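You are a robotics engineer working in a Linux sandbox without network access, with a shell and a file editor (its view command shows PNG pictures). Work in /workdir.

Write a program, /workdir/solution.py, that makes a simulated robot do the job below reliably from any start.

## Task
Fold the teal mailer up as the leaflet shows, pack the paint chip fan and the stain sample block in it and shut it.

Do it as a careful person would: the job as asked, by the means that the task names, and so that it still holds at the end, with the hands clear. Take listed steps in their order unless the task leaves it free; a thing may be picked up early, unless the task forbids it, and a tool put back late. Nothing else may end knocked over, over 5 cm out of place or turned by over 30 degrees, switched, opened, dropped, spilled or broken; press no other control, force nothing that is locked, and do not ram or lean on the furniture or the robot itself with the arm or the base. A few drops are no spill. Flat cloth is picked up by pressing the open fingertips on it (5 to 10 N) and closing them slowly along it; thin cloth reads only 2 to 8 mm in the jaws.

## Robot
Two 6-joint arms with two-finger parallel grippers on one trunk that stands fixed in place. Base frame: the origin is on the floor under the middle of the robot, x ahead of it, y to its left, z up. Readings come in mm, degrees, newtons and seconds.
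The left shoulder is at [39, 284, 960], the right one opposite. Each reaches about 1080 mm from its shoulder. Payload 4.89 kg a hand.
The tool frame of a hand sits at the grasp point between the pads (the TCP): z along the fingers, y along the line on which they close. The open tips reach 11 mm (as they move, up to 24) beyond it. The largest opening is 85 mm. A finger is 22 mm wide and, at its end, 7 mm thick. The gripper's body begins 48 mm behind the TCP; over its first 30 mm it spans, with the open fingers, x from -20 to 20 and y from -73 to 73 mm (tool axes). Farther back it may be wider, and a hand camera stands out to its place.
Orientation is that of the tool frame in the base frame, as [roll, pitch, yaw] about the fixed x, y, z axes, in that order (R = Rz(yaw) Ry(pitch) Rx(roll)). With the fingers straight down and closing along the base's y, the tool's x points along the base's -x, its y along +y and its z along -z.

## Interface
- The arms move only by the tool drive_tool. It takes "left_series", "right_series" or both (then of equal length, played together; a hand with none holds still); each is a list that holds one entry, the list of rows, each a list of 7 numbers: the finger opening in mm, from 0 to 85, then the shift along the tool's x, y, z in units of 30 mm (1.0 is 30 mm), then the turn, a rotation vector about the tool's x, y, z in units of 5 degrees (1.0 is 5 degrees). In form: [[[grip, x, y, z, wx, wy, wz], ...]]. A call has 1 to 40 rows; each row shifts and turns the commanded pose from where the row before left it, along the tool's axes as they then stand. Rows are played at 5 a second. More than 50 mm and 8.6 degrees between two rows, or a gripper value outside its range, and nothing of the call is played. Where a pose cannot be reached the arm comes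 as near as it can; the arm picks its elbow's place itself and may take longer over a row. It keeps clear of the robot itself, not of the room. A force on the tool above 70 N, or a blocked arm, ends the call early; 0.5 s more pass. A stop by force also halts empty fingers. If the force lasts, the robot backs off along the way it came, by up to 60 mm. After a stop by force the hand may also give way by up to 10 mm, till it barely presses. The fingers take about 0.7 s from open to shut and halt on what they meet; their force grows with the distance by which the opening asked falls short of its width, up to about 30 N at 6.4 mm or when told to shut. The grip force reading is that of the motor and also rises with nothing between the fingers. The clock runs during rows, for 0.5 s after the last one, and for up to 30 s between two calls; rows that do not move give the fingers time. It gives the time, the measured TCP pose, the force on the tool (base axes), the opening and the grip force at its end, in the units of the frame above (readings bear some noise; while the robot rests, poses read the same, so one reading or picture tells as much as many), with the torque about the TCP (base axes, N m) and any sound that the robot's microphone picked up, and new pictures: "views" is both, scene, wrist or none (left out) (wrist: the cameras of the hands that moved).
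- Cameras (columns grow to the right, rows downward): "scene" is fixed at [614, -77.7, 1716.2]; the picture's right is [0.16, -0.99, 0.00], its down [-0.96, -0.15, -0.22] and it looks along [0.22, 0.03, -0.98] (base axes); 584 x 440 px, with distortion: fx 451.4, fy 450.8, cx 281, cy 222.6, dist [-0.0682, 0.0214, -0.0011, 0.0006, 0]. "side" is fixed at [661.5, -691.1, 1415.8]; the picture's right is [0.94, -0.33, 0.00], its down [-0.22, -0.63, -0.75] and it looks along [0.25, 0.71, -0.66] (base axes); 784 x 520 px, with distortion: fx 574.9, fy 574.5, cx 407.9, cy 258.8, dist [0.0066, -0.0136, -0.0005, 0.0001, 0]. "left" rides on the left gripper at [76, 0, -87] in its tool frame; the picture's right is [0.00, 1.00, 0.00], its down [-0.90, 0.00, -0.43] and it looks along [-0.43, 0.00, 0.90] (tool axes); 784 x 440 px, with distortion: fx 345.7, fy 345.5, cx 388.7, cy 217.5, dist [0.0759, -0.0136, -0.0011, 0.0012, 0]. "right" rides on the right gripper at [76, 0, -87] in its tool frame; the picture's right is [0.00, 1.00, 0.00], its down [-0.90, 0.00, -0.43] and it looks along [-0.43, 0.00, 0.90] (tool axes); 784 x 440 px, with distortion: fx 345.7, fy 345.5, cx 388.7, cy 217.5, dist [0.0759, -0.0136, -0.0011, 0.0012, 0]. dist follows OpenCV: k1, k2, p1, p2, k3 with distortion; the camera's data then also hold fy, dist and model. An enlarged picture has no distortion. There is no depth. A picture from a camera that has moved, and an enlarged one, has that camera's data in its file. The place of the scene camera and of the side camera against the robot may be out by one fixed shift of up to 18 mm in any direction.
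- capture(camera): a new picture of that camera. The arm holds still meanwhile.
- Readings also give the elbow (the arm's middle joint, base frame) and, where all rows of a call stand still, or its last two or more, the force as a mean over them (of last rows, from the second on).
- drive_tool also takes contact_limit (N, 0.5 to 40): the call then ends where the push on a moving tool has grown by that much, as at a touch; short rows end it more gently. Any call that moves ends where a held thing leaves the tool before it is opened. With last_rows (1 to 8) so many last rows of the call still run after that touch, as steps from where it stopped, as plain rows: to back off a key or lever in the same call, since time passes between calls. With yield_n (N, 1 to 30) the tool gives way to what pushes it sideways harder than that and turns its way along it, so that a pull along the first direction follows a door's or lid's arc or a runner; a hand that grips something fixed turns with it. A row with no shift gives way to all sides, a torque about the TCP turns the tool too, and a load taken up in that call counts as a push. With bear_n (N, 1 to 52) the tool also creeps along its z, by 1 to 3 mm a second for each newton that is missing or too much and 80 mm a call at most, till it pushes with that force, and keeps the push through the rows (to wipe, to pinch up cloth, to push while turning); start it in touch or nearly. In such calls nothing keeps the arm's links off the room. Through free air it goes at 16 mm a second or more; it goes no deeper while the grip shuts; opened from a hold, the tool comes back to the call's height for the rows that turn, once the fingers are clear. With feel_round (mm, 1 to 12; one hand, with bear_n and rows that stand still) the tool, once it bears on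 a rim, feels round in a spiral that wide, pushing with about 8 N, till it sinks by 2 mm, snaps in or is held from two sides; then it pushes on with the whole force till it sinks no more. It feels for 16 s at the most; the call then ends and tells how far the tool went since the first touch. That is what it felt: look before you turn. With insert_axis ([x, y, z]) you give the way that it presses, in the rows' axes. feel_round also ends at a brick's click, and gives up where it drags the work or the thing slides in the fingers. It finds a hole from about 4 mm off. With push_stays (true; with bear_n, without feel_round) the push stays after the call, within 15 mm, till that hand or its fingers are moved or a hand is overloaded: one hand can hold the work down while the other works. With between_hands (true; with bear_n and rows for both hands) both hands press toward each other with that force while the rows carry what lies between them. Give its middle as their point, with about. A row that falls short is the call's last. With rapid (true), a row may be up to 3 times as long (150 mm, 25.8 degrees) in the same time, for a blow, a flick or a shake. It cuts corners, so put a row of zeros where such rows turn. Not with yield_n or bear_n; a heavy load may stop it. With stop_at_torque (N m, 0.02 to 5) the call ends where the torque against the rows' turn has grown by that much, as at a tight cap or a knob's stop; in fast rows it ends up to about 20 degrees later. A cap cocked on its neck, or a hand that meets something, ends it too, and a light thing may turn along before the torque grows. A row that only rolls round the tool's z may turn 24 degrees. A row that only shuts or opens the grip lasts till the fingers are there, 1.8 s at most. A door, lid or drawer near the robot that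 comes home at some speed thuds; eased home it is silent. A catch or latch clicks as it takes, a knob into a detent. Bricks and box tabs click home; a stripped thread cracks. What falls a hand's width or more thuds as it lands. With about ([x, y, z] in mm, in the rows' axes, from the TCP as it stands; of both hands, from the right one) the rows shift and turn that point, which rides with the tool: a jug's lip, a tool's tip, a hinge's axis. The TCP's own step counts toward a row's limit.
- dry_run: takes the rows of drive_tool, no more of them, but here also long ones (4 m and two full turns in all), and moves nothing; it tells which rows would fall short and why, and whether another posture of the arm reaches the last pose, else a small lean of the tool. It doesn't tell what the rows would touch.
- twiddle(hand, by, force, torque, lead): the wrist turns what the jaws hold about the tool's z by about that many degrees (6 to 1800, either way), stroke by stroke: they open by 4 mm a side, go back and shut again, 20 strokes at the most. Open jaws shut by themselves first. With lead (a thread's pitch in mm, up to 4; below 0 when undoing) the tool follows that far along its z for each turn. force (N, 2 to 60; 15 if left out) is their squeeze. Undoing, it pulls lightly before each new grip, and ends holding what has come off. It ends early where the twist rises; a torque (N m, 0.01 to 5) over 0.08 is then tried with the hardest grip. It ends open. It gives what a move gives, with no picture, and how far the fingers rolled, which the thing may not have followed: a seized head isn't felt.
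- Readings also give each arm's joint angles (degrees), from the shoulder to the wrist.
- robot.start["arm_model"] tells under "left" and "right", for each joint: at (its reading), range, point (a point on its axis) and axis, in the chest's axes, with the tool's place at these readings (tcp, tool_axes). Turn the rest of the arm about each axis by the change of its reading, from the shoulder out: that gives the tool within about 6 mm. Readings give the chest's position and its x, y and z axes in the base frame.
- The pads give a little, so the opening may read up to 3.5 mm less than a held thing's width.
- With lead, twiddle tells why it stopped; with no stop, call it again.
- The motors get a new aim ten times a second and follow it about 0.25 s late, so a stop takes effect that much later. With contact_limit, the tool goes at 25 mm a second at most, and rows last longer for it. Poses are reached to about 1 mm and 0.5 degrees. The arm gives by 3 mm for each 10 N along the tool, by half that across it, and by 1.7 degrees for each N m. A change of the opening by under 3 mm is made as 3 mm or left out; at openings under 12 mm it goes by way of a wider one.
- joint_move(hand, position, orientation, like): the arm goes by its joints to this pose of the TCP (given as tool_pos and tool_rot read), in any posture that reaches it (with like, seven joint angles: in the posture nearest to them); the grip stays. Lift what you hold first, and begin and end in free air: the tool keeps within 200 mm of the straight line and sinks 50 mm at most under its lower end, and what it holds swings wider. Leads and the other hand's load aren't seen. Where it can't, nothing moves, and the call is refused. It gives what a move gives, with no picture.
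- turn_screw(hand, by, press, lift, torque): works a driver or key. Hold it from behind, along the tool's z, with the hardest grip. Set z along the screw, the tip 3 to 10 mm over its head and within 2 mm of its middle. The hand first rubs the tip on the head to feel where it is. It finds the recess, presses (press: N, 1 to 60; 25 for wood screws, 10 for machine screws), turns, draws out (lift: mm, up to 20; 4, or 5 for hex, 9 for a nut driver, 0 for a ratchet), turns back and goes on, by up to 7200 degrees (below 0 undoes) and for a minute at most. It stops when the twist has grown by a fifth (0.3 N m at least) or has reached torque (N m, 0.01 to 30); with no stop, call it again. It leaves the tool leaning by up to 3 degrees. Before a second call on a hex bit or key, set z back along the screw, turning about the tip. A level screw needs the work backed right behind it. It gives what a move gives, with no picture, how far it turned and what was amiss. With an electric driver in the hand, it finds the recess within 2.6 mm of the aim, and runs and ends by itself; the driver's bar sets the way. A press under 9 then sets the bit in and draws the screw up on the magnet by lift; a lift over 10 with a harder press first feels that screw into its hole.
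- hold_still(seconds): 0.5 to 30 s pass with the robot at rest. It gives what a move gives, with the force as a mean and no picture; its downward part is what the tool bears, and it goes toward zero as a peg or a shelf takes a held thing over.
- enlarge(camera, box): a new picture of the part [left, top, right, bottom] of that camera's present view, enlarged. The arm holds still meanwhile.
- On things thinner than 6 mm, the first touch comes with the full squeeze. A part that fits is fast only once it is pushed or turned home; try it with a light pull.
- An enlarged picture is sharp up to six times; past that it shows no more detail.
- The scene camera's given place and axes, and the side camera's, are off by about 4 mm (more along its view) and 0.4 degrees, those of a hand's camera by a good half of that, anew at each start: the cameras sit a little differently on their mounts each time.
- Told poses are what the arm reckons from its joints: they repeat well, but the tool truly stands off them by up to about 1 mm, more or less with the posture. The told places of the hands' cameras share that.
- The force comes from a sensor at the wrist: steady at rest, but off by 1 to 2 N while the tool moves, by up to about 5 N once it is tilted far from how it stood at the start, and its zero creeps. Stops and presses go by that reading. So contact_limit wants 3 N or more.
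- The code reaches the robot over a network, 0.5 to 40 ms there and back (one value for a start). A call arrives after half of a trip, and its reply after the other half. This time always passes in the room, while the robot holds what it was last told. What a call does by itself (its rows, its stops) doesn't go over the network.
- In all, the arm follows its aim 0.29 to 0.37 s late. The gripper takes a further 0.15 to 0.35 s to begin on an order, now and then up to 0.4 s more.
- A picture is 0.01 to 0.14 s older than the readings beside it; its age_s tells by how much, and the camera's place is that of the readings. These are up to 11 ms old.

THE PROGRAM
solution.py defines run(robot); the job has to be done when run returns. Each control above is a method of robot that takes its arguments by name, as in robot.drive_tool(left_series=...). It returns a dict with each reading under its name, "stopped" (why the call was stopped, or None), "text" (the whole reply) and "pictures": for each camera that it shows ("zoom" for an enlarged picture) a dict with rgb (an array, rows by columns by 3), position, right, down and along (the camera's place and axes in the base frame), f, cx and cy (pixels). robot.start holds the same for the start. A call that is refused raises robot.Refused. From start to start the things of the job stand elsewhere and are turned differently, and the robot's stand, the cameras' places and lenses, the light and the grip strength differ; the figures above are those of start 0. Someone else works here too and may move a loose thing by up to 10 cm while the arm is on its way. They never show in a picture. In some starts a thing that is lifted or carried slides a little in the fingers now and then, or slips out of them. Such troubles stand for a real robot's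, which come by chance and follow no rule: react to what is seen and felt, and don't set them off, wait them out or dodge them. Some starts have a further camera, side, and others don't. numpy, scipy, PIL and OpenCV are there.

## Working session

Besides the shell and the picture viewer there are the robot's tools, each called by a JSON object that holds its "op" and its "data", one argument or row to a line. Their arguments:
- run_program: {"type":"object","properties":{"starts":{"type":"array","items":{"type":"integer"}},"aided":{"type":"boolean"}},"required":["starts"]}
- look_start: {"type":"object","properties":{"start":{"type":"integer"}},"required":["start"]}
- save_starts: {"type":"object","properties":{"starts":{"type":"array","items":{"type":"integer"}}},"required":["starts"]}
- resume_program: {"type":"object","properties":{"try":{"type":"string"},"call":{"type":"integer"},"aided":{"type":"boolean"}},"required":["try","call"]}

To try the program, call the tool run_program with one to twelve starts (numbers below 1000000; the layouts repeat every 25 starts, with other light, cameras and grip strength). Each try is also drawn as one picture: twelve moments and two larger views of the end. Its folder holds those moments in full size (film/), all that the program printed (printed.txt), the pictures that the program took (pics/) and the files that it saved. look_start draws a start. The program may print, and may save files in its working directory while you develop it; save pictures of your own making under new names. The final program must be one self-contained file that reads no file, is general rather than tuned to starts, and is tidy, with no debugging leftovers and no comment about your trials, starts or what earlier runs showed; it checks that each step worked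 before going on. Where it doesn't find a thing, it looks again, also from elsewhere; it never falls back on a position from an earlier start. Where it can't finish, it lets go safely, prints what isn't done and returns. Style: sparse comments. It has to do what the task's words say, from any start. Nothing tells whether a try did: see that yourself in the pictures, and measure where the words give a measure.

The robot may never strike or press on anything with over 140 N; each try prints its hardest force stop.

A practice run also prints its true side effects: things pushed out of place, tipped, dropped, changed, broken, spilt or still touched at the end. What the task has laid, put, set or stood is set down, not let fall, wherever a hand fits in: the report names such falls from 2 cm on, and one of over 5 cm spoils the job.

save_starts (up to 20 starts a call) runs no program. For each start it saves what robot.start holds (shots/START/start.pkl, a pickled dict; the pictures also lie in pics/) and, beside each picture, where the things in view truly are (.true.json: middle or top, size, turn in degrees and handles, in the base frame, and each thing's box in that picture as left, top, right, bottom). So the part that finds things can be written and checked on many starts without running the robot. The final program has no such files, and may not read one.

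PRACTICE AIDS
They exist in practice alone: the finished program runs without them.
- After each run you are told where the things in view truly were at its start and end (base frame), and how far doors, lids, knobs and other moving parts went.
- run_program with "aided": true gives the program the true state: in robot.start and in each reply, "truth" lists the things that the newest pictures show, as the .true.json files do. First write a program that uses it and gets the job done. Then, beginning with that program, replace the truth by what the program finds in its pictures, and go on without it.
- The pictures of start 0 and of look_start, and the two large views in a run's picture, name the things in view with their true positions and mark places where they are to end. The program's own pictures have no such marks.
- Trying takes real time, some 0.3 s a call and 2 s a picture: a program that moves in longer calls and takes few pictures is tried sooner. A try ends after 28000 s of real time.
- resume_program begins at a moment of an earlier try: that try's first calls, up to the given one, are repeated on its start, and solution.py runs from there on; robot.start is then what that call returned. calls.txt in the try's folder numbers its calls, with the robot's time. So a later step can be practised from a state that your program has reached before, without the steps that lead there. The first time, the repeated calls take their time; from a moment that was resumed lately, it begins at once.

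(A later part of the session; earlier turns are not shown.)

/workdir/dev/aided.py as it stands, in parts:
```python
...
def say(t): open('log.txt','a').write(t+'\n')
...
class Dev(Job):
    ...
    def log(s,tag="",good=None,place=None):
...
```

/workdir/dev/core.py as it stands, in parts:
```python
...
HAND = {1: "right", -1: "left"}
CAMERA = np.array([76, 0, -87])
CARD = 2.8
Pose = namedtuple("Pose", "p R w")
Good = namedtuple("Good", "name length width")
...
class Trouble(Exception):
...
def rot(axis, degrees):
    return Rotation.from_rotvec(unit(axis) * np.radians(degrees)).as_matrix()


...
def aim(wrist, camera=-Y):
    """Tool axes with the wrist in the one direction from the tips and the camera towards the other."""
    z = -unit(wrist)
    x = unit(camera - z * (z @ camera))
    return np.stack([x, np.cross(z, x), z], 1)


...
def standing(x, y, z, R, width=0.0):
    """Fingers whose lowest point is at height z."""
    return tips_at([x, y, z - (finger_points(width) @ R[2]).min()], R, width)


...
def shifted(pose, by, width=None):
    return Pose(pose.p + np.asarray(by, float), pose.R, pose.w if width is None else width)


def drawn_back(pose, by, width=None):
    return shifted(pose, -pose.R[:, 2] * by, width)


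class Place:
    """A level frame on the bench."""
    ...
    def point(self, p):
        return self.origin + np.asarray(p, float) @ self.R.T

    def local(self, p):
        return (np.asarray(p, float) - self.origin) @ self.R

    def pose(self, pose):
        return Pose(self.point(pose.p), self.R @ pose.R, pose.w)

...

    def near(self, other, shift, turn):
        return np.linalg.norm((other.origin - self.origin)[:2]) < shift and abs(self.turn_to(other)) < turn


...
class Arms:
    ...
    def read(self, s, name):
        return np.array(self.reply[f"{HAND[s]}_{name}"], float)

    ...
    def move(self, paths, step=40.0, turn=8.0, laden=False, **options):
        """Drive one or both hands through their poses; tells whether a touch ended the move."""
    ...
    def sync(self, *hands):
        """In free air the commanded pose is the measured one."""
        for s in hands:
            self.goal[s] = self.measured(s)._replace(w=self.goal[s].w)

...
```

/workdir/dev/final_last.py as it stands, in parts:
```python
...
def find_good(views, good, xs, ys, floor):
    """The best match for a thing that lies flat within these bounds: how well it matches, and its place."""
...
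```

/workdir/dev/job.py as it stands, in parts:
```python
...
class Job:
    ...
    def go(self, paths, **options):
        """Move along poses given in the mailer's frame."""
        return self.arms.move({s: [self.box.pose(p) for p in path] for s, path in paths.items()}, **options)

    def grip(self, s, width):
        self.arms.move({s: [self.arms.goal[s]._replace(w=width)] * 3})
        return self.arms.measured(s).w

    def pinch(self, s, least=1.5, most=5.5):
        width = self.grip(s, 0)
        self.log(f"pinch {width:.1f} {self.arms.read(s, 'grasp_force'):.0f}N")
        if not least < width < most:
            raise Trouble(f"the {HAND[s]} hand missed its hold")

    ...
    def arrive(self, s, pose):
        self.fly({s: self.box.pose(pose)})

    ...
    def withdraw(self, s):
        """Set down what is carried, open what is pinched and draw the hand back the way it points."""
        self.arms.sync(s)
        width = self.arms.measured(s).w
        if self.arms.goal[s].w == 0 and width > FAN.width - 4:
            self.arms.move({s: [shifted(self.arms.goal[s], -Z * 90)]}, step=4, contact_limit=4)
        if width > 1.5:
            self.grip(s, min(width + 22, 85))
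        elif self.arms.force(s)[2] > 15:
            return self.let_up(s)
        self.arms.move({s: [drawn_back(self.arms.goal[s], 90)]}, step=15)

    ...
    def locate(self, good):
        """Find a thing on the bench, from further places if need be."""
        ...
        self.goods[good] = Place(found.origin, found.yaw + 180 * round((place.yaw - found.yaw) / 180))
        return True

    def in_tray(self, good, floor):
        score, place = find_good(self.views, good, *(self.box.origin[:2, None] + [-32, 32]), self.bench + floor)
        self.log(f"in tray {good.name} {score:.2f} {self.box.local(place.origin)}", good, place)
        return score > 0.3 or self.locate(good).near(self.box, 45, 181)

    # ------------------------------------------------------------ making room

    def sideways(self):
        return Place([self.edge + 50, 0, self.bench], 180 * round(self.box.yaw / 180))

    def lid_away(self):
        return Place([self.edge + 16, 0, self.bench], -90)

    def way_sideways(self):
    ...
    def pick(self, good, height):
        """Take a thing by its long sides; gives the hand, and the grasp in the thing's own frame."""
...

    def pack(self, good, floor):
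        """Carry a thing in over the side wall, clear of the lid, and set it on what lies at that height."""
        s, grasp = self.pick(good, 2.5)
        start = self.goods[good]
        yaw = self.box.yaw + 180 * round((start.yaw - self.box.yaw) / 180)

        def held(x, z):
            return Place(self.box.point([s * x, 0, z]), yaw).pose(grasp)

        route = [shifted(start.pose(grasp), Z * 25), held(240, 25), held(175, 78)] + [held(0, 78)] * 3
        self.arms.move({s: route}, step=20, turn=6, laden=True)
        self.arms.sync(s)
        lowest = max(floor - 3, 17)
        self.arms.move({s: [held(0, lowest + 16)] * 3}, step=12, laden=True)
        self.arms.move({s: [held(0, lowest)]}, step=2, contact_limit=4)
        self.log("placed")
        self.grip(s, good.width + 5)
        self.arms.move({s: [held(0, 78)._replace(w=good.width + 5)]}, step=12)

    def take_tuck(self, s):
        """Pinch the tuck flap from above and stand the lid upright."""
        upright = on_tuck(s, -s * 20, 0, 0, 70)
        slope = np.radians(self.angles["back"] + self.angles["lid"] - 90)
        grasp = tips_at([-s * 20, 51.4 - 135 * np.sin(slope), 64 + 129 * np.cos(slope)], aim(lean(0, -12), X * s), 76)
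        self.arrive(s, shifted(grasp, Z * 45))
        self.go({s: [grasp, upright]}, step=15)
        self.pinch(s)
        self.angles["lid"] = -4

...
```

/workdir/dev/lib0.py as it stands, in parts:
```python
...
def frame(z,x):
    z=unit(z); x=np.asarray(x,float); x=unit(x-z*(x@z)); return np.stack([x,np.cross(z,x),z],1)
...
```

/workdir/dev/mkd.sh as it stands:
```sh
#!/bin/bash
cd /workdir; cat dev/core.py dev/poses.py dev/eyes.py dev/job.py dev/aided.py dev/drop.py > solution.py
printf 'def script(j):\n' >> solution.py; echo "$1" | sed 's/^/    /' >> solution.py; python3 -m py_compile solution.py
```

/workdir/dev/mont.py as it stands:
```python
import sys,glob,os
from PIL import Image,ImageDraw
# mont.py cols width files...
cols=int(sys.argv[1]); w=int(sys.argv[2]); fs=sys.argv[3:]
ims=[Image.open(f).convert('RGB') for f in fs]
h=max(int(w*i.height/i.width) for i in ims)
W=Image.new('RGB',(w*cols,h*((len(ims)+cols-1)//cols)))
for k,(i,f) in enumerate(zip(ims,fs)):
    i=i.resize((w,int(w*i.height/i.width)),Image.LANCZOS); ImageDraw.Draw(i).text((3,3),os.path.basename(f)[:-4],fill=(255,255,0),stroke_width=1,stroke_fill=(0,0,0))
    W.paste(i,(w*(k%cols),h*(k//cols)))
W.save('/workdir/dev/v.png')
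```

```bash
cd /workdir; cat runs/061_start122/log.txt | cut -c1-220; ls runs/061_start122 runs/061_start122/pics; for f in runs/05[0-9]_*/log.txt runs/060*/log.txt; do grep "in tray" $f | sed -E 's/.*(fan|block) /\1 /; s/ err.*//' | tr '\n' ' '; echo; done | grep . | cut -c1-100
```

```text
[166 t438] closely paint chip fan 0.58 err [-2.  2.] -1
[168 t440] closely paint chip fan 0.64 err [-2.  2.] -1
[171 t446] pinch 42.0 39N|[0 0] 0 L=-20
  (172) paint chip fan went 496 to z77
  (173) paint chip fan went 42 to z38
dropped at 60: [-44.6  -4.4  47.6] {'size': [125.0, 42.0, 18.0], 'yaw': -90.0, 'tilt': 36, 'foot_top_z': [725.0, 812.0]}
[175 t455] trouble slip|[0 0] 0 L=-20
[181 t469] == pack the paint chip fan (off [1 0] 0; )|[0 0] 0 
[181 t469] in tray paint chip fan 0.39 [-39.    6.9   2.7] err [ 6. 11.] -18
[183 t476] closely stain sample block 0.74 err [-2. -0.] 0
[185 t478] closely stain sample block 0.72 err [-3. -1.] 0
[188 t483] pinch 50.0 40N|[0 0] 0 L=-20
  (189) stain sample block went 267 to z78
  (190) stain sample block went 40 to z38
[191 t492] placed|[-1  0] 0 L=-21
[196 t503] misfit 0.043|[-1  1] 0 
[196 t503] misfit 0.043|[-1  1] 0 
[196 t503] misfit 0.043|[-1  1] 0 
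[196 t503] misfit 0.043|[-1  1] 0 
[199 t509] misfit 0.068|[-1  1] 0 
[199 t509] misfit 0.068|[-1  1] 0 
[199 t509] misfit 0.068|[-1  1] 0 
[199 t509] misfit 0.068|[-1  1] 0 
[202 t514] == pack the stain sample block (off [-1  3] 0; )|[ 0 -2] 0 
[202 t514] in tray stain sample block 0.65 [ 7.   0.  20.6] err [-5. -2.] -4
TROUBLE pack the stain sample block stop
runs/061_start122:
calls.txt
film
film.png
log.txt
pics
printed.txt
solution.py
state_181.pkl
state_202.pkl
view_01.pkl
view_02.pkl
view_03.pkl
view_04.pkl
view_05.pkl
view_06.pkl
view_07.pkl
view_08.pkl
view_09.pkl
view_10.pkl
view_11.pkl
view_12.pkl

runs/061_start122/pics:
202_left.json
202_left.png
204_left.json
204_left.png
206_left.json
206_left.png
214_left.json
214_left.png
219_right.json
219_right.png
220_left.json
220_left.png
222_right.json
222_right.png
225_right.json
225_right.png
236_right.json
236_right.png
237_left.json
237_left.png
239_right.json
239_right.png
240_left.json
240_left.png
242_right.json
242_right.png
243_left.json
243_left.png
fan 0.50 [10.  -3.   2.8] block 0.69 [-3.1 -3.9 20.8] 
fan 0.49 [10.  -1.1  3. ] block 0.68 [-4.  -2.  21.1] 
fan 0.51 [ 9.  -1.1  2.9] block 0.68 [ 1.9 -4.  20.8] 
fan 0.46 [ 9.9 -3.2  2.6] block 0.04 [ -2.6 -34.   20.6] block 0.69 [-2.1 -4.  20.6] 
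fan 0.50 [ 9.  -1.1  2.9] block 0.68 [-2.  -4.  20.9] 
fan 0.47 [ 1.  -3.   2.8] block 0.68 [-2.9 -4.  20.8] 
fan 0.53 [-2.  -2.   2.7] block 0.69 [-3.  -3.  20.8] 
fan 0.48 [ 5.  -2.   2.8] block 0.67 [-0.  -4.  20.9] 
fan 0.49 [ 8.  -3.1  2.9] block 0.69 [-1.  -2.  20.9] 
fan 0.48 [ 3.  -3.   2.8] block 0.69 [-2.  -3.  20.7] 
fan 0.48 [-1.  -3.   2.8] block 0.68 [-3.  -3.  20.7] 
fan 0.49 [-4.  -2.   2.7] block 0.69 [-3.  -4.  20.7] 
fan 0.51 [ 8. -3.  3.] block 0.68 [-5.  -3.  20.9] 
fan 0.52 [-2.  -2.   2.9] block 0.69 [-3.1 -3.9 20.9] 
fan 0.56 [-4.  -6.   2.7] block 0.66 [-1.  -4.  20.7] 
fan 0.55 [ 3.  -5.   2.5] block 0.65 [-1.  -6.  20.6] 
fan 0.62 [-3.  -3.   2.7] block 0.65 [-6.  -3.  20.8] 
fan 0.65 [-0.1 -4.   2.7] block 0.66 [-2.1 -2.9 20.7] 
fan 0.61 [-2.  -3.   2.6] block 0.68 [ 5.  -3.  20.5] 
fan 0.57 [-1.  -4.   2.7] block 0.68 [ 3.  -3.  20.7] 
fan 0.60 [ 1.  -3.   2.8] block 0.66 [ 1.  -3.  20.8] 
fan 0.57 [ 0.  -4.   2.8] block 0.67 [-3.  -2.  20.8] 
fan 0.58 [ 2.  -2.   2.8] block 0.67 [-0.  -2.  20.8] 
fan 0.60 [-6.  -3.   2.9] block 0.68 [ 7.  -3.  20.9] 
fan 0.63 [-1.  -4.   2.9] block 0.69 [-6.  -2.9 20.9] 
fan 0.58 [ 4.  -3.   2.7] block 0.68 [ 5.  -2.9 20.7] 
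```

```bash
cd /workdir; python3 dev/mont.py 2 700 runs/061_start122/pics/219_right.png runs/061_start122/pics/220_left.png
```

```text
(no output)
```

View /workdir/dev/v.png

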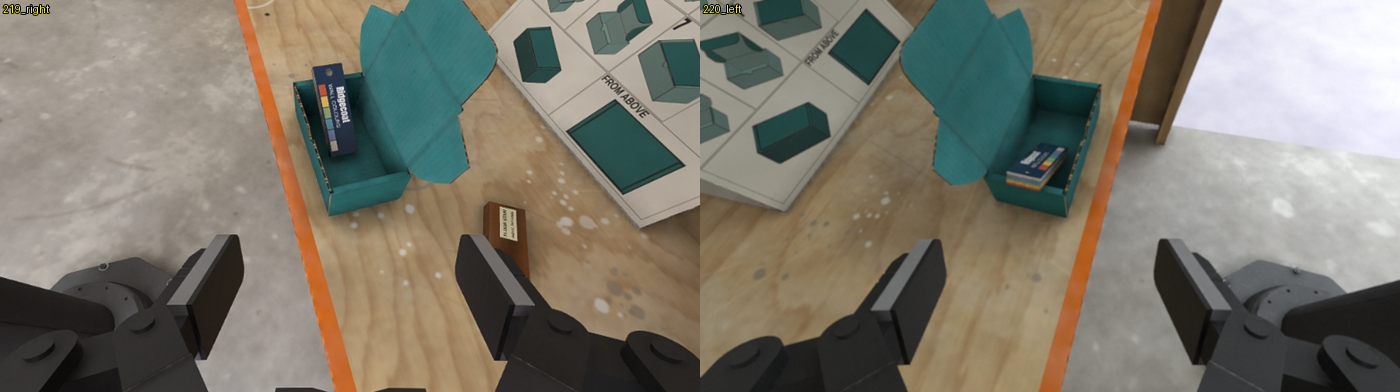

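```bash
cd /workdir; python3 - <<'E'
import re
p='dev/job.py'; s=open(p).read()
old=s[s.index('    def in_tray(self, good, floor):'):s.index('    # ------------------------------------------------------------ making room')]
new='''    def in_tray(self, good, floor):
        """Look for a thing in the tray, then all over the bench; tells whether it lies flat between the walls."""
        score, self.goods[good] = find_good(self.views, good, *(self.box.origin[:2, None] + [-40, 40]), self.bench + floor)
        self.log(f"in tray {good.name} {score:.2f} {self.box.local(self.goods[good].origin)}", good, self.goods[good])
        if score < 0.3:
            self.locate(good)
        return self.goods[good].near(self.box, 92 - good.length / 2, 181)

'''
s=s.replace(old,new)
old=s[s.index('    def pack(self, good, floor):'):s.index('    def take_tuck(self, s):')]
new='''    def carry_in(self, good):
        """Bring a thing in over the side wall, clear of the lid; gives the hand, and the grasp in the tray's frame."""
        s, grasp = self.pick(good, 2.5)
        start = self.goods[good]
        lifted = shifted(start.pose(grasp), Z * 25)
        grasp = Place(np.zeros(3), 180 * round((start.yaw - self.box.yaw) / 180)).pose(grasp)
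        route = [self.box.pose(shifted(grasp, [s * x, 0, z])) for x, z in ((240, 25), (175, 78), (0, 78))]
        self.arms.move({s: [lifted] + route + route[-1:] * 2}, step=20, turn=6, laden=True)
        return s, grasp

    def take_leaning(self, good, floor):
        """Take up a thing that leans on a side wall from within, and hold it level over the tray's middle."""
        s, slope = -int(np.sign(self.box.local(self.goods[good].origin)[0])), 0.85 * good.length
        R = rot(Y, s * np.degrees(np.arcsin((WALL_HEIGHT - floor) / slope)))
        grasp = standing(0, 0, 0, aim(Z, -X * s), good.width)._replace(w=0)
        leaning = Pose([-s * 85, 0, WALL_HEIGHT] + R @ (grasp.p + X * s * (slope - good.length / 2)), R @ grasp.R, 76)
        self.arrive(s, drawn_back(leaning, 45))
        if self.go({s: [leaning]}, step=5, contact_limit=6):
            raise Trouble(f"the fingers landed on something beside the {good.name}")
        self.pinch(s, good.width - 4, good.width + 3)
        self.go({s: [drawn_back(leaning, 15, 0)] + [shifted(grasp, Z * 55)] * 3}, step=10, turn=5, laden=True)
        return s, grasp

    def pack(self, good, floor):
        """Set a thing down in the tray, on what lies at that height."""
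        s, grasp = self.take_leaning(good, floor) if self.goods[good].near(self.box, 95, 181) else self.carry_in(good)
        self.arms.sync(s)
        lowest = max(floor - 3, 17)
        self.go({s: [shifted(grasp, Z * (lowest + 16))] * 3}, step=12, laden=True)
        self.go({s: [shifted(grasp, Z * lowest)]}, step=2, contact_limit=4)
        self.log("placed")
        self.grip(s, good.width + 5)
        self.go({s: [shifted(grasp, Z * 78, good.width + 5)]}, step=12)

'''
s=s.replace(old,new)
open(p,'w').write(s)
p='dev/core.py'; s=open(p).read()
s=s.replace("CARD = 2.8\n","CARD, WALL_HEIGHT = 2.8, 65.6\n")
open(p,'w').write(s)
E
cat > dev/drop.py <<'E'
def drop_at(j, plan):
    """lets a good go at a given distance from the tray's middle, as a slip would"""
    real=j.pack
    def where(good,tag):
        t=j.robot.ALL[good.name]; say(f"{tag}: {j.box.local(t['centre'])} yaw {t['yaw']} tilt {t.get('tilt')}")
    def pack(good,floor):
        if not plan.get(good.name):
            real(good,floor); j.robot.capture(camera='left'); return where(good,'packed')
        u=plan[good.name].pop(0)
        s,grasp=j.pick(good,2.5); start=j.goods[good]
        yaw=j.box.yaw+180*round((start.yaw-j.box.yaw)/180)
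        held=lambda x,z: Place(j.box.point([s*x,0,z]),yaw).pose(grasp)
        j.arms.move({s:[shifted(start.pose(grasp),Z*25),held(240,25),held(175,78),held(u,78)]},step=20,turn=6,laden=True)
        j.grip(s,good.width+14); j.robot.hold_still(seconds=1)
        j.robot.capture(camera=HAND[s]); where(good,f'dropped at {u}')
        raise Trouble('slip')
    j.pack=pack
E
dev/mkd.sh "resume(j,'060_start122',164,'pack the paint'); j.stop='fold the right wing'; j.limit=4; drop_at(j,{FAN.name:[60],BLOCK.name:[65]}); j.do()"
```

```text
(no output)
```

{"op": "resume_program", "data": {
  "try": "060_start122",
  "call": 164,
  "aided": true
}}

```text
start 122: the program ran to its end; ended at 555 s after 65 calls; force stops 0; side effects: paint chip fan was let fall 3 cm into its place; picture: runs/062_start122/film.png
truly, at the start (base frame, mm): teal mailer middle [814.0, 236.0, 723.0], turned -52.0 degrees; paint chip fan middle [725.0, 543.0, 731.0], turned 0.0 degrees; teal mailer inside top [817.0, 238.0, 725.0], turned -52.0 degrees; stain sample block middle [830.0, -197.0, 731.0], turned 59.0 degrees; teal mailer right front ear middle [820.0, 97.0, 723.0], turned to -0.0 degrees (shut 90.0, open 0.0); teal mailer left inner wall middle [694.0, 388.0, 723.0], turned to -0.0 degrees (shut 90.0, open 0.0); teal mailer left wall top middle [715.0, 361.0, 723.0], turned to -0.0 degrees (shut 90.0, open 0.0); teal mailer left front ear middle [680.0, 274.0, 723.0], turned to -0.0 degrees (shut 90.0, open 0.0); teal mailer front wall middle [749.0, 184.0, 723.0], turned to 0.0 degrees (shut 90.0, open 0.0); teal mailer left outer wall middle [736.0, 334.0, 723.0], turned to -0.0 degrees (shut 90.0, open 0.0); teal mailer left back ear middle [808.0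, 375.0, 723.0], turned to 0.0 degrees (shut 90.0, open 0.0); teal mailer right outer wall middle [891.0, 138.0, 723.0], turned to -0.0 degrees (shut 90.0, open 0.0); teal mailer right wall top middle [913.0, 110.0, 723.0], turned to -0.0 degrees (shut 90.0, open 0.0); teal mailer right inner wall middle [934.0, 84.0, 723.0], turned to -0.0 degrees (shut 90.0, open 0.0); teal mailer left lid wing middle [878.0, 420.0, 723.0], turned to 0.0 degrees (shut 90.0, open 0.0)
truly, at the end (base frame, mm): teal mailer middle [577.0, -247.0, 723.0], turned -101.0 degrees; paint chip fan middle [587.0, -248.0, 734.0], turned -104.0 degrees; teal mailer inside top [581.0, -248.0, 725.0], turned -101.0 degrees; stain sample block middle [830.0, -197.0, 731.0], turned 59.0 degrees; teal mailer tuck flap middle [671.0, -266.0, 907.0], turned to 0.1 degrees (shut 90.0, open 0.0); teal mailer lid middle [645.0, -261.0, 834.0], turned to -18.7 degrees (shut 90.0, open 0.0); teal mailer left lid wing middle [663.0, -158.0, 835.0], turned to 8.1 degrees (shut 90.0, open 0.0); teal mailer right lid wing middle [625.0, -364.0, 833.0], turned to -0.1 degrees (shut 90.0, open 0.0); teal mailer left wall top middle [595.0, -159.0, 786.0], turned to 93.3 degrees (shut 90.0, open 0.0); teal mailer back wall middle [628.0, -258.0, 755.0], turned to 89.2 degrees (shut 90.0, open 0.0); teal mailer right wall top middle [560.0, -336.0, 786.0], turned to 92.8 degrees (shut 90.0, open 0.0); teal mailer left back ear middle [624.0, -165.0, 754.0], turned to 89.4 degrees (shut 90.0, open 0.0); teal mailer left inner wall middle [594.0, -163.0, 755.0], turned to 86.1 degrees (shut 90.0, open 0.0); teal mailer left outer wall middle [596.0, -156.0, 755.0], turned to 89.6 degrees (shut 90.0, open 0.0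); teal mailer front wall middle [526.0, -237.0, 755.0], turned to 89.0 degrees (shut 90.0, open 0.0); teal mailer right back ear middle [588.0, -342.0, 754.0], turned to 89.4 degrees (shut 90.0, open 0.0)
truly, parts that move: teal mailer right front ear turns from 90 (shut) to 0 (open) degrees: -0 at the start, -0 to 89.4 on the way, 89.4 at the end; teal mailer left inner wall turns from 90 (shut) to 0 (open) degrees: -0 at the start, -0 to 86.1 on the way, 86.1 at the end; teal mailer left wall top turns from 90 (shut) to 0 (open) degrees: -0 at the start, -0 to 93.4 on the way, 93.3 at the end; teal mailer left front ear turns from 90 (shut) to 0 (open) degrees: -0 at the start, -0 to 89.4 on the way, 89.4 at the end; teal mailer front wall turns from 90 (shut) to 0 (open) degrees: 0 at the start, 0 to 89.3 on the way, 89 at the end; teal mailer left outer wall turns from 90 (shut) to 0 (open) degrees: -0 at the start, -0 to 89.6 on the way, 89.6 at the end; teal mailer left back ear turns from 90 (shut) to 0 (open) degrees: 0 at the start, 0 to 89.4 on the way, 89.4 at the end; teal mailer right outer wall turns from 90 (shut) to 0 (open) degrees: -0 at the start, -0 to 89.6 on the way, 89.6 at the end
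TROUBLE pack the paint chip fan the mailer could not be made out
```

```bash
cd /workdir; cat runs/$(ls runs | tail -1)/log.txt | cut -c1-150
```

```text
[166 t438] closely paint chip fan 0.57 err [-1.  2.] -1
[168 t440] closely paint chip fan 0.64 err [-2.  1.] -1
[171 t445] pinch 42.4 40N|[0 0] 0 L=-20
  (172) paint chip fan went 497 to z77
  (173) paint chip fan went 46 to z35
dropped at 60: [-37.6  -6.4  44.6] yaw -90.0 tilt 33
[175 t455] trouble slip|[0 0] 0 L=-20
[181 t468] == pack the paint chip fan (off [0 0] -0; )|[0 0] 0 L=-20
[181 t468] in tray paint chip fan 0.40 [-38.    5.8   2.7] err [-0. 12.] -16
[183 t475] trouble the fingers landed on something beside the paint chip fan|[0 6] 3 L=-22
[189 t484] == pack the paint chip fan (off [2 4] 5; )|[0 0] 0 L=-21
[189 t484] in tray paint chip fan 0.34 [-34.6   6.7   2.8] err [ 2. 12.] -18
[191 t491] trouble the fingers landed on something beside the paint chip fan|[0 5] 2 L=-22
[197 t500] misfit 0.043|[3 3] 5 
[197 t500] misfit 0.043|[3 3] 5 
[197 t500] misfit 0.040|[3 3] 5 
[197 t500] misfit 0.040|[3 3] 5 
[200 t506] misfit 0.077|[3 3] 5 L=-21
[200 t506] misfit 0.077|[3 3] 5 L=-21
[200 t506] misfit 0.052|[3 3] 5 L=-21
[200 t506] misfit 0.052|[3 3] 5 L=-21
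[203 t511] == pack the paint chip fan (off [3 4] 4; )|[ 0 -1] 1 
[203 t511] in tray paint chip fan 0.28 [-20.7  -2.9   2.7] err [12.  3.] -2
[206 t516] locate paint chip fan 0.33 err [9. 8.] -17
[209 t519] locate paint chip fan 0.20 err [ 1. 14.] -23
[212 t522] locate paint chip fan 0.09 err [243. 137.] -26
[215 t525] locate paint chip fan 0.50 err [-28.  22.] -17
[217 t532] trouble the fingers landed on something beside the paint chip fan|[-1 -1] 1 B=87 L=-29
  (219) paint chip fan went 91 to z110
  (220) paint chip fan went 259 to z3
  heard: thud
[223 t544] misfit 1.660|[ 223 -137] -20 L=-19
[223 t544] misfit 1.660|[ 223 -137] -20 L=-19
[223 t544] misfit 9812.000|[ 223 -137] -20 L=-19
[223 t544] misfit 9812.000|[ 223 -137] -20 L=-19
[226 t549] misfit 1.663|[ 223 -137] -20 L=-19
[226 t549] misfit 1.663|[ 223 -137] -20 L=-19
[226 t549] misfit 9526.000|[ 223 -137] -20 L=-19
[226 t549] misfit 9526.000|[ 223 -137] -20 L=-19
[229 t555] misfit 1.637|[ 223 -137] -20 L=-19
[229 t555] misfit 1.637|[ 223 -137] -20 L=-19
[229 t555] misfit 0.099|[ 223 -137] -20 L=-19
[229 t555] misfit 0.099|[ 223 -137] -20 L=-19
TROUBLE pack the paint chip fan the mailer could not be made out
```

```bash
cd /workdir; python3 - <<'E'
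p='dev/job.py'; s=open(p).read()
s=s.replace('''        if width > 1.5:
            self.grip(s, min(width + 22, 85))
''','''        if width > 1.5:
            self.grip(s, max(min(width + 22, 48), width + 5) if width < 58 else width)
''')
s=s.replace('''        grasp = standing(0, 0, 0, aim(Z, -X * s), good.width)._replace(w=0)
        leaning = Pose([-s * 85, 0, WALL_HEIGHT] + R @ (grasp.p + X * s * (slope - good.length / 2)), R @ grasp.R, 76)
''','''        grasp = standing(-s * 16, 0, 2.5, aim(Z, -X * s), good.width)._replace(w=0)
        middle = [-s * 85, -2, WALL_HEIGHT] + R @ X * s * (slope - good.length / 2)
        leaning = Pose(middle + R @ grasp.p, R @ grasp.R, good.width + 18)
''')
open(p,'w').write(s)
E
dev/mkd.sh "resume(j,'060_start122',164,'pack the paint'); j.stop='fold the right wing'; j.limit=3; drop_at(j,{FAN.name:[60],BLOCK.name:[65]}); j.do()"
```

```text
(no output)
```

{"op": "resume_program", "data": {
  "try": "060_start122",
  "call": 164,
  "aided": true
}}

```text
start 122: the program ran to its end; ended at 549 s after 58 calls; force stops 0; side effects: none; picture: runs/063_start122/film.png
truly, at the start (base frame, mm): teal mailer middle [814.0, 236.0, 723.0], turned -52.0 degrees; paint chip fan middle [725.0, 543.0, 731.0], turned 0.0 degrees; teal mailer inside top [817.0, 238.0, 725.0], turned -52.0 degrees; stain sample block middle [830.0, -197.0, 731.0], turned 59.0 degrees; teal mailer right front ear middle [820.0, 97.0, 723.0], turned to -0.0 degrees (shut 90.0, open 0.0); teal mailer left inner wall middle [694.0, 388.0, 723.0], turned to -0.0 degrees (shut 90.0, open 0.0); teal mailer left wall top middle [715.0, 361.0, 723.0], turned to -0.0 degrees (shut 90.0, open 0.0); teal mailer left front ear middle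 [680.0, 274.0, 723.0], turned to -0.0 degrees (shut 90.0, open 0.0); teal mailer front wall middle [749.0, 184.0, 723.0], turned to 0.0 degrees (shut 90.0, open 0.0); teal mailer left outer wall middle [736.0, 334.0, 723.0], turned to -0.0 degrees (shut 90.0, open 0.0); teal mailer left back ear middle [808.0, 375.0, 723.0], turned to 0.0 degrees (shut 90.0, open 0.0); teal mailer right outer wall middle [891.0, 138.0, 723.0], turned to -0.0 degrees (shut 90.0, open 0.0); teal mailer right wall top middle [913.0, 110.0, 723.0], turned to -0.0 degrees (shut 90.0, open 0.0); teal mailer right inner wall middle [934.0, 84.0, 723.0], turned to -0.0 degrees (shut 90.0, open 0.0); teal mailer left lid wing middle [878.0, 420.0, 723.0], turned to 0.0 degrees (shut 90.0, open 0.0)
truly, at the end (base frame, mm): teal mailer middle [676.0, -1.0, 723.0], turned -89.0 degrees; paint chip fan middle [673.0, 1.0, 734.0], turned -90.0 degrees; teal mailer inside top [680.0, -1.0, 725.0], turned -89.0 degrees; stain sample block middle [673.0, -2.0, 751.0], turned 89.0 degrees; teal mailer left lid wing middle [742.0, 105.0, 834.0], turned to 8.1 degrees (shut 90.0, open 0.0); teal mailer right lid wing middle [748.0, -105.0, 833.0], turned to -0.2 degrees (shut 90.0, open 0.0); teal mailer left wall top middle [674.0, 89.0, 786.0], turned to 93.4 degrees (shut 90.0, open 0.0); teal mailer right wall top middle [677.0, -91.0, 786.0], turned to 92.8 degrees (shut 90.0, open 0.0); teal mailer left outer wall middle [674.0, 92.0, 755.0], turned to 89.6 degrees (shut 90.0, open 0.0); teal mailer right outer wall middle [677.0, -95.0, 755.0], turned to 89.6 degrees (shut 90.0, open 0.0); teal mailer left inner wall middle [675.0, 85.0, 755.0], turned to 86.0 degrees (shut 90.0, open 0.0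); teal mailer right inner wall middle [677.0, -88.0, 756.0], turned to 86.5 degrees (shut 90.0, open 0.0); teal mailer left back ear middle [704.0, 89.0, 754.0], turned to 89.4 degrees (shut 90.0, open 0.0); teal mailer right back ear middle [706.0, -91.0, 754.0], turned to 89.4 degrees (shut 90.0, open 0.0); teal mailer tuck flap middle [775.0, 0.0, 905.0], turned to 0.1 degrees (shut 90.0, open 0.0); teal mailer lid middle [746.0, 0.0, 833.0], turned to -20.0 degrees (shut 90.0, open 0.0)
truly, parts that move: teal mailer right front ear turns from 90 (shut) to 0 (open) degrees: -0 at the start, -0 to 89.4 on the way, 89.4 at the end; teal mailer left inner wall turns from 90 (shut) to 0 (open) degrees: -0 at the start, -0 to 86 on the way, 86 at the end; teal mailer left wall top turns from 90 (shut) to 0 (open) degrees: -0 at the start, -0 to 93.4 on the way, 93.4 at the end; teal mailer left front ear turns from 90 (shut) to 0 (open) degrees: -0 at the start, -0 to 89.4 on the way, 89.4 at the end; teal mailer front wall turns from 90 (shut) to 0 (open) degrees: 0 at the start, 0 to 89.3 on the way, 89.1 at the end; teal mailer left outer wall turns from 90 (shut) to 0 (open) degrees: -0 at the start, -0 to 89.6 on the way, 89.6 at the end; teal mailer left back ear turns from 90 (shut) to 0 (open) degrees: 0 at the start, 0 to 89.4 on the way, 89.4 at the end; teal mailer right outer wall turns from 90 (shut) to 0 (open) degrees: -0 at the start, -0 to 89.6 on the way, 89.6 at the end
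TROUBLE pack the stain sample block stop
```

```bash
cd /workdir; cat runs/$(ls runs | tail -1)/log.txt | cut -c1-150 | uniq
```

```text
[166 t438] closely paint chip fan 0.57 err [-1.  2.] -1
[168 t440] closely paint chip fan 0.64 err [-2.  1.] -1
[171 t445] pinch 42.4 40N|[0 0] 0 L=-20
  (172) paint chip fan went 496 to z78
  (173) paint chip fan went 42 to z38
dropped at 60: [-46.6  -5.4  47.6] yaw -90.0 tilt 36
[175 t454] trouble slip|[0 0] 0 L=-20
[181 t468] == pack the paint chip fan (off [0 0] 0; )|[0 0] 0 L=-20
[181 t468] in tray paint chip fan 0.41 [-46.    5.8   2.7] err [ 1. 11.] -17
[184 t476] pinch 42.0 40N|[0 3] 1 L=-20
  (185) paint chip fan went 48 to z54
  (186) paint chip fan went 23 to z31
  (187) paint chip fan went 16 to z15
[187 t483] placed|[0 3] 1 L=-20
  (188) paint chip fan went 12 to z3
packed: [-2.   0.6 12.7] yaw -90.0 tilt 0
[193 t490] == pack the paint chip fan (off [0 3] 1; lBE~82/89)|[0 0] 0 L=-20
[193 t490] in tray paint chip fan 0.58 [-0.  -2.   2.7] err [2. 0.] 0
[195 t498] closely stain sample block 0.74 err [-2. -0.] 0
[197 t500] closely stain sample block 0.72 err [-3. -1.] 0
[200 t506] pinch 50.0 40N|[0 0] 0 L=-20
  (201) stain sample block went 221 to z78
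  (202) stain sample block went 35 to z46
dropped at 65: [48.9  2.5 55.6] yaw 91.0 tilt 29
[204 t514] trouble slip|[0 0] 0 L=-20
[210 t527] == pack the stain sample block (off [0 0] -0; lBE~82/89)|[0 0] 0 L=-20
[210 t527] in tray stain sample block 0.49 [46.1 15.7 20.7] err [  2. -13.] 18
[213 t536] pinch 50.4 40N|[0 0] 0 L=-20
  (214) stain sample block went 48 to z55
  (215) stain sample block went 21 to z34
  (216) stain sample block went 13 to z21
[216 t542] placed|[0 1] 0 L=-20
packed: [ 0.5 -0.1 29.6] yaw 89.0 tilt 0
[222 t549] == pack the stain sample block (off [0 3] -0; )|[0 0] 0 L=-20
[222 t549] in tray stain sample block 0.67 [ 1.  -1.  20.7] err [-0. -2.] 0
TROUBLE pack the stain sample block stop
```

```bash
cd /workdir; dev/mkd.sh "resume(j,'060_start122',164,'pack the paint'); j.stop='fold the tuck'; j.limit=4; drop_at(j,{FAN.name:[120,80],BLOCK.name:[110,42]}); j.do()"
```

```text
(no output)
```

{"op": "resume_program", "data": {
  "try": "060_start122",
  "call": 164,
  "aided": true
}}

```text
start 122: the program ran to its end; ended at 729 s after 143 calls; force stops 0; side effects: paint chip fan was let fall 3 cm into its place; picture: runs/064_start122/film.png
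truly, at the start (base frame, mm): teal mailer middle [814.0, 236.0, 723.0], turned -52.0 degrees; paint chip fan middle [725.0, 543.0, 731.0], turned 0.0 degrees; teal mailer inside top [817.0, 238.0, 725.0], turned -52.0 degrees; stain sample block middle [830.0, -197.0, 731.0], turned 59.0 degrees; teal mailer right front ear middle [820.0, 97.0, 723.0], turned to -0.0 degrees (shut 90.0, open 0.0); teal mailer left inner wall middle [694.0, 388.0, 723.0], turned to -0.0 degrees (shut 90.0, open 0.0); teal mailer left wall top middle [715.0, 361.0, 723.0], turned to -0.0 degrees (shut 90.0, open 0.0); teal mailer left front ear middle [680.0, 274.0, 723.0], turned to -0.0 degrees (shut 90.0, open 0.0); teal mailer front wall middle [749.0, 184.0, 723.0], turned to 0.0 degrees (shut 90.0, open 0.0); teal mailer left outer wall middle [736.0, 334.0, 723.0], turned to -0.0 degrees (shut 90.0, open 0.0); teal mailer left back ear middle [808.0, 375.0, 723.0], turned to 0.0 degrees (shut 90.0, open 0.0); teal mailer right outer wall middle [891.0, 138.0, 723.0], turned to -0.0 degrees (shut 90.0, open 0.0); teal mailer right wall top middle [913.0, 110.0, 723.0], turned to -0.0 degrees (shut 90.0, open 0.0); teal mailer right inner wall middle [934.0, 84.0, 723.0], turned to -0.0 degrees (shut 90.0, open 0.0); teal mailer left lid wing middle [878.0, 420.0, 723.0], turned to 0.0 degrees (shut 90.0, open 0.0)
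truly, at the end (base frame, mm): teal mailer middle [670.0, -1.0, 723.0], turned -90.0 degrees; paint chip fan middle [673.0, 127.0, 770.0], turned -90.0 degrees; teal mailer inside top [674.0, -1.0, 725.0], turned -90.0 degrees; stain sample block middle [830.0, -197.0, 731.0], turned 59.0 degrees; teal mailer left lid wing middle [736.0, 104.0, 834.0], turned to 8.1 degrees (shut 90.0, open 0.0); teal mailer right lid wing middle [739.0, -106.0, 833.0], turned to -0.2 degrees (shut 90.0, open 0.0); teal mailer tuck flap middle [766.0, -1.0, 906.0], turned to 0.1 degrees (shut 90.0, open 0.0); teal mailer right wall top middle [670.0, -91.0, 786.0], turned to 92.9 degrees (shut 90.0, open 0.0); teal mailer left wall top middle [670.0, 89.0, 786.0], turned to 93.4 degrees (shut 90.0, open 0.0); teal mailer lid middle [739.0, -1.0, 833.0], turned to -19.8 degrees (shut 90.0, open 0.0); teal mailer right outer wall middle [670.0, -95.0, 755.0], turned to 89.6 degrees (shut 90.0, open 0.0); teal mailer left outer wall middle [670.0, 93.0, 755.0], turned to 89.6 degrees (shut 90.0, open 0.0); teal mailer right inner wall middle [670.0, -87.0, 756.0], turned to 86.4 degrees (shut 90.0, open 0.0); teal mailer left inner wall middle [670.0, 85.0, 755.0], turned to 86.0 degrees (shut 90.0, open 0.0); teal mailer right back ear middle [699.0, -91.0, 754.0], turned to 89.4 degrees (shut 90.0, open 0.0); teal mailer left back ear middle [699.0, 89.0, 754.0], turned to 89.4 degrees (shut 90.0, open 0.0)
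truly, parts that move: teal mailer right front ear turns from 90 (shut) to 0 (open) degrees: -0 at the start, -0 to 89.4 on the way, 89.4 at the end; teal mailer left inner wall turns from 90 (shut) to 0 (open) degrees: -0 at the start, -0 to 86 on the way, 86 at the end; teal mailer left wall top turns from 90 (shut) to 0 (open) degrees: -0 at the start, -0 to 93.4 on the way, 93.4 at the end; teal mailer left front ear turns from 90 (shut) to 0 (open) degrees: -0 at the start, -0 to 89.4 on the way, 89.4 at the end; teal mailer front wall turns from 90 (shut) to 0 (open) degrees: 0 at the start, 0 to 89.3 on the way, 89.3 at the end; teal mailer left outer wall turns from 90 (shut) to 0 (open) degrees: -0 at the start, -0 to 89.6 on the way, 89.6 at the end; teal mailer left back ear turns from 90 (shut) to 0 (open) degrees: 0 at the start, 0 to 89.4 on the way, 89.4 at the end; teal mailer right outer wall turns from 90 (shut) to 0 (open) degrees: -0 at the start, -0 to 89.6 on the way, 89.6 at the end
TROUBLE pack the paint chip fan the paint chip fan could not be made out from close by
```

```bash
cd /workdir; cat runs/$(ls runs | tail -1)/log.txt | cut -c1-130 | uniq | grep -v went
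```

```text
[166 t438] closely paint chip fan 0.57 err [-1.  2.] -1
[168 t440] closely paint chip fan 0.64 err [-2.  1.] -1
[171 t445] pinch 42.4 40N|[0 0] 0 L=-20
dropped at 120: [-127.7    2.2   48.6] yaw -90.0 tilt 41
[175 t454] trouble slip|[0 0] 0 L=-20
[181 t468] misfit 0.063|[0 0] 0 L=-20
[184 t473] misfit 0.025|[0 0] 0 L=-20
[184 t473] == pack the paint chip fan (off [1 1] -0; )|[-1 -1] 0 L=-20
[184 t473] in tray paint chip fan 0.26 [-46.3  45.7   2.7] err [83. 44.] 8
[187 t478] locate paint chip fan 0.40 err [12. 14.] 13
[189 t484] closely paint chip fan 0.28 err [43. 12.] 0
[192 t489] locate paint chip fan 0.40 err [12. 14.] 13
[194 t495] closely paint chip fan 0.28 err [44. 12.] 0
[197 t500] locate paint chip fan 0.39 err [11. 13.] 13
[199 t506] closely paint chip fan 0.29 err [44. 12.] 0
[202 t511] locate paint chip fan 0.40 err [11. 13.] 13
[204 t516] closely paint chip fan 0.29 err [44. 12.] 0
[207 t522] locate paint chip fan 0.40 err [11. 14.] 13
[209 t527] closely paint chip fan 0.27 err [44. 12.] 0
[212 t533] locate paint chip fan 0.41 err [12. 14.] 13
[214 t538] closely paint chip fan 0.29 err [44. 12.] 0
[217 t544] locate paint chip fan 0.39 err [11. 14.] 13
[217 t544] trouble the paint chip fan could not be made out from close by|[-1 -1] 0 L=-20
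[221 t551] misfit 0.061|[-1 -1] 0 L=-20
[224 t556] misfit 0.024|[-1 -1] 0 L=-20
[224 t556] == pack the paint chip fan (off [0 0] 0; )|[ 0 -1] 0 L=-20
[224 t556] in tray paint chip fan 0.26 [-46.2  45.8   2.7] err [82. 44.] 8
[227 t562] locate paint chip fan 0.40 err [11. 13.] 13
[229 t567] closely paint chip fan 0.29 err [44. 12.] 0
[232 t573] locate paint chip fan 0.39 err [12. 14.] 13
[234 t578] closely paint chip fan 0.28 err [43. 12.] 0
[237 t584] locate paint chip fan 0.39 err [11. 13.] 13
[239 t589] closely paint chip fan 0.28 err [44. 12.] 0
[242 t594] locate paint chip fan 0.39 err [12. 14.] 13
[244 t600] closely paint chip fan 0.30 err [44. 12.] 0
[247 t605] locate paint chip fan 0.39 err [12. 14.] 13
[249 t611] closely paint chip fan 0.28 err [44. 12.] -1
[252 t616] locate paint chip fan 0.39 err [12. 14.] 13
[254 t622] closely paint chip fan 0.29 err [44. 12.] 0
[257 t627] locate paint chip fan 0.39 err [11. 13.] 13
[257 t627] trouble the paint chip fan could not be made out from close by|[ 0 -1] 0 L=-20
[261 t635] misfit 0.062|[ 0 -1] 0 L=-20
[264 t640] misfit 0.024|[ 0 -1] 0 L=-20
[264 t640] == pack the paint chip fan (off [0 0] 0; )|[ 0 -1] 0 L=-20
[264 t640] in tray paint chip fan 0.26 [-46.2  45.8   2.8] err [82. 44.] 8
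[267 t645] locate paint chip fan 0.40 err [12. 14.] 13
[269 t651] closely paint chip fan 0.29 err [44. 12.] 0
[272 t656] locate paint chip fan 0.40 err [12. 14.] 13
[274 t662] closely paint chip fan 0.29 err [44. 12.] 0
[277 t667] locate paint chip fan 0.40 err [11. 13.] 13
[279 t672] closely paint chip fan 0.30 err [44. 12.] 0
[282 t678] locate paint chip fan 0.39 err [10. 13.] 13
[284 t683] closely paint chip fan 0.30 err [44. 12.] 0
[287 t689] locate paint chip fan 0.39 err [12. 14.] 13
[289 t694] closely paint chip fan 0.28 err [43. 12.] 0
[292 t700] locate paint chip fan 0.40 err [12. 14.] 13
[294 t705] closely paint chip fan 0.28 err [43. 12.] 0
[297 t710] locate paint chip fan 0.39 err [12. 14.] 13
[297 t710] trouble the paint chip fan could not be made out from close by|[ 0 -1] 0 L=-20
[301 t718] misfit 0.062|[ 0 -1] 0 L=-20
[304 t723] misfit 0.024|[ 0 -1] 0 L=-20
[304 t723] == pack the paint chip fan (off [0 0] -0; )|[ 0 -1] 0 L=-20
[304 t723] in tray paint chip fan 0.26 [-46.2  45.8   2.7] err [82. 44.] 8
[307 t728] locate paint chip fan 0.39 err [11. 13.] 13
TROUBLE pack the paint chip fan the paint chip fan could not be made out from close by
```

```bash
cd /workdir; python3 - <<'E'
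p='dev/job.py'; s=open(p).read()
old=s[s.index('    def take_leaning(self, good, floor):'):s.index('        self.arms.sync(s)\n        lowest')]
new='''    def take_leaning(self, good, floor):
        """Take up a thing that has slipped and leans on a side wall, and hold it level over the tray's middle."""
        x, slope = self.box.local(self.goods[good].origin)[0], 0.85 * good.length
        wall = np.copysign(90, x)
        s = 1 if x > wall else -1
        R = rot(Y, s * np.degrees(np.arcsin((WALL_HEIGHT - floor * (abs(x) < 90)) / slope)))
        grasp = standing(-s * 16, 0, 2.5, aim(Z, -X * s), good.width)._replace(w=0)
        middle = [wall + s * 5, -2, WALL_HEIGHT] + R @ X * s * (slope - good.length / 2)
        leaning = Pose(middle + R @ grasp.p, R @ grasp.R, good.width + 18)
        self.arrive(s, drawn_back(leaning, 45))
        if self.go({s: [leaning]}, step=5, contact_limit=6):
            raise Trouble(f"the fingers landed on something beside the {good.name}")
        self.pinch(s, good.width - 4, good.width + 3)
        route = [drawn_back(leaning, 15, 0), shifted(grasp, [middle[0], 0, 82])] + [shifted(grasp, Z * 82)] * 3
        self.go({s: route}, step=15, turn=5, laden=True)
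        return s, grasp

    def pack(self, good, floor):
        """Set a thing down in the tray, on what lies at that height."""
        leans = self.goods[good].near(self.box, 88 + good.length / 2)
        s, grasp = self.take_leaning(good, floor) if leans else self.carry_in(good)
'''
s=s.replace(old,new).replace("92 - good.length / 2, 181)","92 - good.length / 2)")
open(p,'w').write(s)
p='dev/core.py'; s=open(p).read()
s=s.replace("def near(self, other, shift, turn):","def near(self, other, shift, turn=360):")
open(p,'w').write(s)
p='dev/drop.py'; s=open(p).read()
s=s.replace('''        s,grasp=j.pick(good,2.5); start=j.goods[good]
        yaw=j.box.yaw+180*round((start.yaw-j.box.yaw)/180)
        held=lambda x,z: Place(j.box.point([s*x,0,z]),yaw).pose(grasp)
        j.arms.move({s:[shifted(start.pose(grasp),Z*25),held(240,25),held(175,78),held(u,78)]},step=20,turn=6,laden=True)
''','''        leans=j.goods[good].near(j.box,88+good.length/2)
        s,grasp=j.take_leaning(good,floor) if leans else j.carry_in(good)
        j.go({s:[shifted(grasp,[u,0,78])]*3},step=20,laden=True)
''')
open(p,'w').write(s)
E
dev/mkd.sh "resume(j,'060_start122',164,'pack the paint'); j.stop='fold the tuck'; j.limit=4; drop_at(j,{FAN.name:[-120,-78],BLOCK.name:[108,42]}); j.do()"
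```

```text
(no output)
```

{"op": "resume_program", "data": {
  "try": "060_start122",
  "call": 164,
  "aided": true
}}

```text
start 122: the program ran to its end; ended at 592 s after 77 calls; force stops 0; side effects: none; picture: runs/065_start122/film.png
truly, at the start (base frame, mm): teal mailer middle [814.0, 236.0, 723.0], turned -52.0 degrees; paint chip fan middle [725.0, 543.0, 731.0], turned 0.0 degrees; teal mailer inside top [817.0, 238.0, 725.0], turned -52.0 degrees; stain sample block middle [830.0, -197.0, 731.0], turned 59.0 degrees; teal mailer right front ear middle [820.0, 97.0, 723.0], turned to -0.0 degrees (shut 90.0, open 0.0); teal mailer left inner wall middle [694.0, 388.0, 723.0], turned to -0.0 degrees (shut 90.0, open 0.0); teal mailer left wall top middle [715.0, 361.0, 723.0], turned to -0.0 degrees (shut 90.0, open 0.0); teal mailer left front ear middle [680.0, 274.0, 723.0], turned to -0.0 degrees (shut 90.0, open 0.0); teal mailer front wall middle [749.0, 184.0, 723.0], turned to 0.0 degrees (shut 90.0, open 0.0); teal mailer left outer wall middle [736.0, 334.0, 723.0], turned to -0.0 degrees (shut 90.0, open 0.0); teal mailer left back ear middle [808.0, 375.0, 723.0], turned to 0.0 degrees (shut 90.0, open 0.0); teal mailer right outer wall middle [891.0, 138.0, 723.0], turned to -0.0 degrees (shut 90.0, open 0.0); teal mailer right wall top middle [913.0, 110.0, 723.0], turned to -0.0 degrees (shut 90.0, open 0.0); teal mailer right inner wall middle [934.0, 84.0, 723.0], turned to -0.0 degrees (shut 90.0, open 0.0); teal mailer left lid wing middle [878.0, 420.0, 723.0], turned to 0.0 degrees (shut 90.0, open 0.0)
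truly, at the end (base frame, mm): teal mailer middle [673.0, -1.0, 723.0], turned -90.0 degrees; paint chip fan middle [671.0, 9.0, 734.0], turned -91.0 degrees; teal mailer inside top [677.0, -1.0, 725.0], turned -90.0 degrees; stain sample block middle [673.0, -115.0, 773.0], turned 90.0 degrees; teal mailer left lid wing middle [740.0, 105.0, 834.0], turned to 8.1 degrees (shut 90.0, open 0.0); teal mailer right lid wing middle [744.0, -105.0, 833.0], turned to -0.2 degrees (shut 90.0, open 0.0); teal mailer left wall top middle [673.0, 90.0, 786.0], turned to 93.3 degrees (shut 90.0, open 0.0); teal mailer right wall top middle [674.0, -91.0, 786.0], turned to 92.8 degrees (shut 90.0, open 0.0); teal mailer left outer wall middle [673.0, 93.0, 755.0], turned to 89.6 degrees (shut 90.0, open 0.0); teal mailer left front ear middle [643.0, 89.0, 754.0], turned to 89.4 degrees (shut 90.0, open 0.0); teal mailer right outer wall middle [674.0, -94.0, 755.0], turned to 89.6 degrees (shut 90.0, open 0.0); teal mailer right front ear middle [644.0, -91.0, 754.0], turned to 89.4 degrees (shut 90.0, open 0.0); teal mailer left inner wall middle [673.0, 86.0, 755.0], turned to 86.0 degrees (shut 90.0, open 0.0); teal mailer tuck flap middle [771.0, 0.0, 906.0], turned to 0.1 degrees (shut 90.0, open 0.0); teal mailer right inner wall middle [674.0, -87.0, 756.0], turned to 86.6 degrees (shut 90.0, open 0.0); teal mailer left back ear middle [702.0, 90.0, 754.0], turned to 89.4 degrees (shut 90.0, open 0.0)
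truly, parts that move: teal mailer right front ear turns from 90 (shut) to 0 (open) degrees: -0 at the start, -0 to 89.4 on the way, 89.4 at the end; teal mailer left inner wall turns from 90 (shut) to 0 (open) degrees: -0 at the start, -0 to 86 on the way, 86 at the end; teal mailer left wall top turns from 90 (shut) to 0 (open) degrees: -0 at the start, -0 to 93.4 on the way, 93.3 at the end; teal mailer left front ear turns from 90 (shut) to 0 (open) degrees: -0 at the start, -0 to 89.4 on the way, 89.4 at the end; teal mailer front wall turns from 90 (shut) to 0 (open) degrees: 0 at the start, 0 to 89.3 on the way, 89 at the end; teal mailer left outer wall turns from 90 (shut) to 0 (open) degrees: -0 at the start, -0 to 89.6 on the way, 89.6 at the end; teal mailer left back ear turns from 90 (shut) to 0 (open) degrees: 0 at the start, 0 to 89.4 on the way, 89.4 at the end; teal mailer right outer wall turns from 90 (shut) to 0 (open) degrees: -0 at the start, -0 to 89.6 on the way, 89.6 at the end
TROUBLE pack the stain sample block the mailer could not be made out
```

```bash
cd /workdir; cat runs/$(ls runs | tail -1)/log.txt | cut -c1-110 | grep -vE "went|misfit|closely|pinch|placed" | head -50
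```

```text
dropped at -120: [-122.6   -0.8   50.6] yaw -90.0 tilt 44
[176 t459] trouble slip|[0 0] 0 L=-20
[188 t482] == pack the paint chip fan (off [0 2] 0; )|[ 0 -2] 0 
[188 t482] in tray paint chip fan 0.25 [-46.1  16.8   2.6] err [77. 19.] 8
[191 t487] locate paint chip fan 0.46 err [13. 14.] 14
dropped at -78: [-54.7  -1.   50.5] yaw -90.0 tilt 41
[199 t508] trouble slip|[ 0 -2] 0 L=-20
[205 t519] == pack the paint chip fan (off [ 1 -2] -0; )|[0 0] 0 L=-20
[205 t519] in tray paint chip fan 0.39 [-46.   10.8   2.7] err [ 9. 10.] -19
packed: [-9.4  0.9 12.7] yaw -91.0 tilt 0
[217 t543] == pack the paint chip fan (off [0 3] 0; )|[ 0 -1] 1 L=-20
[217 t543] in tray paint chip fan 0.55 [-5.  -2.   2.8] err [4. 1.] 0
dropped at 108: [113.8  -0.5  51.7] yaw 90.0 tilt 57
[229 t569] trouble slip|[ 0 -1] 1 L=-20
TROUBLE pack the stain sample block the mailer could not be made out
```

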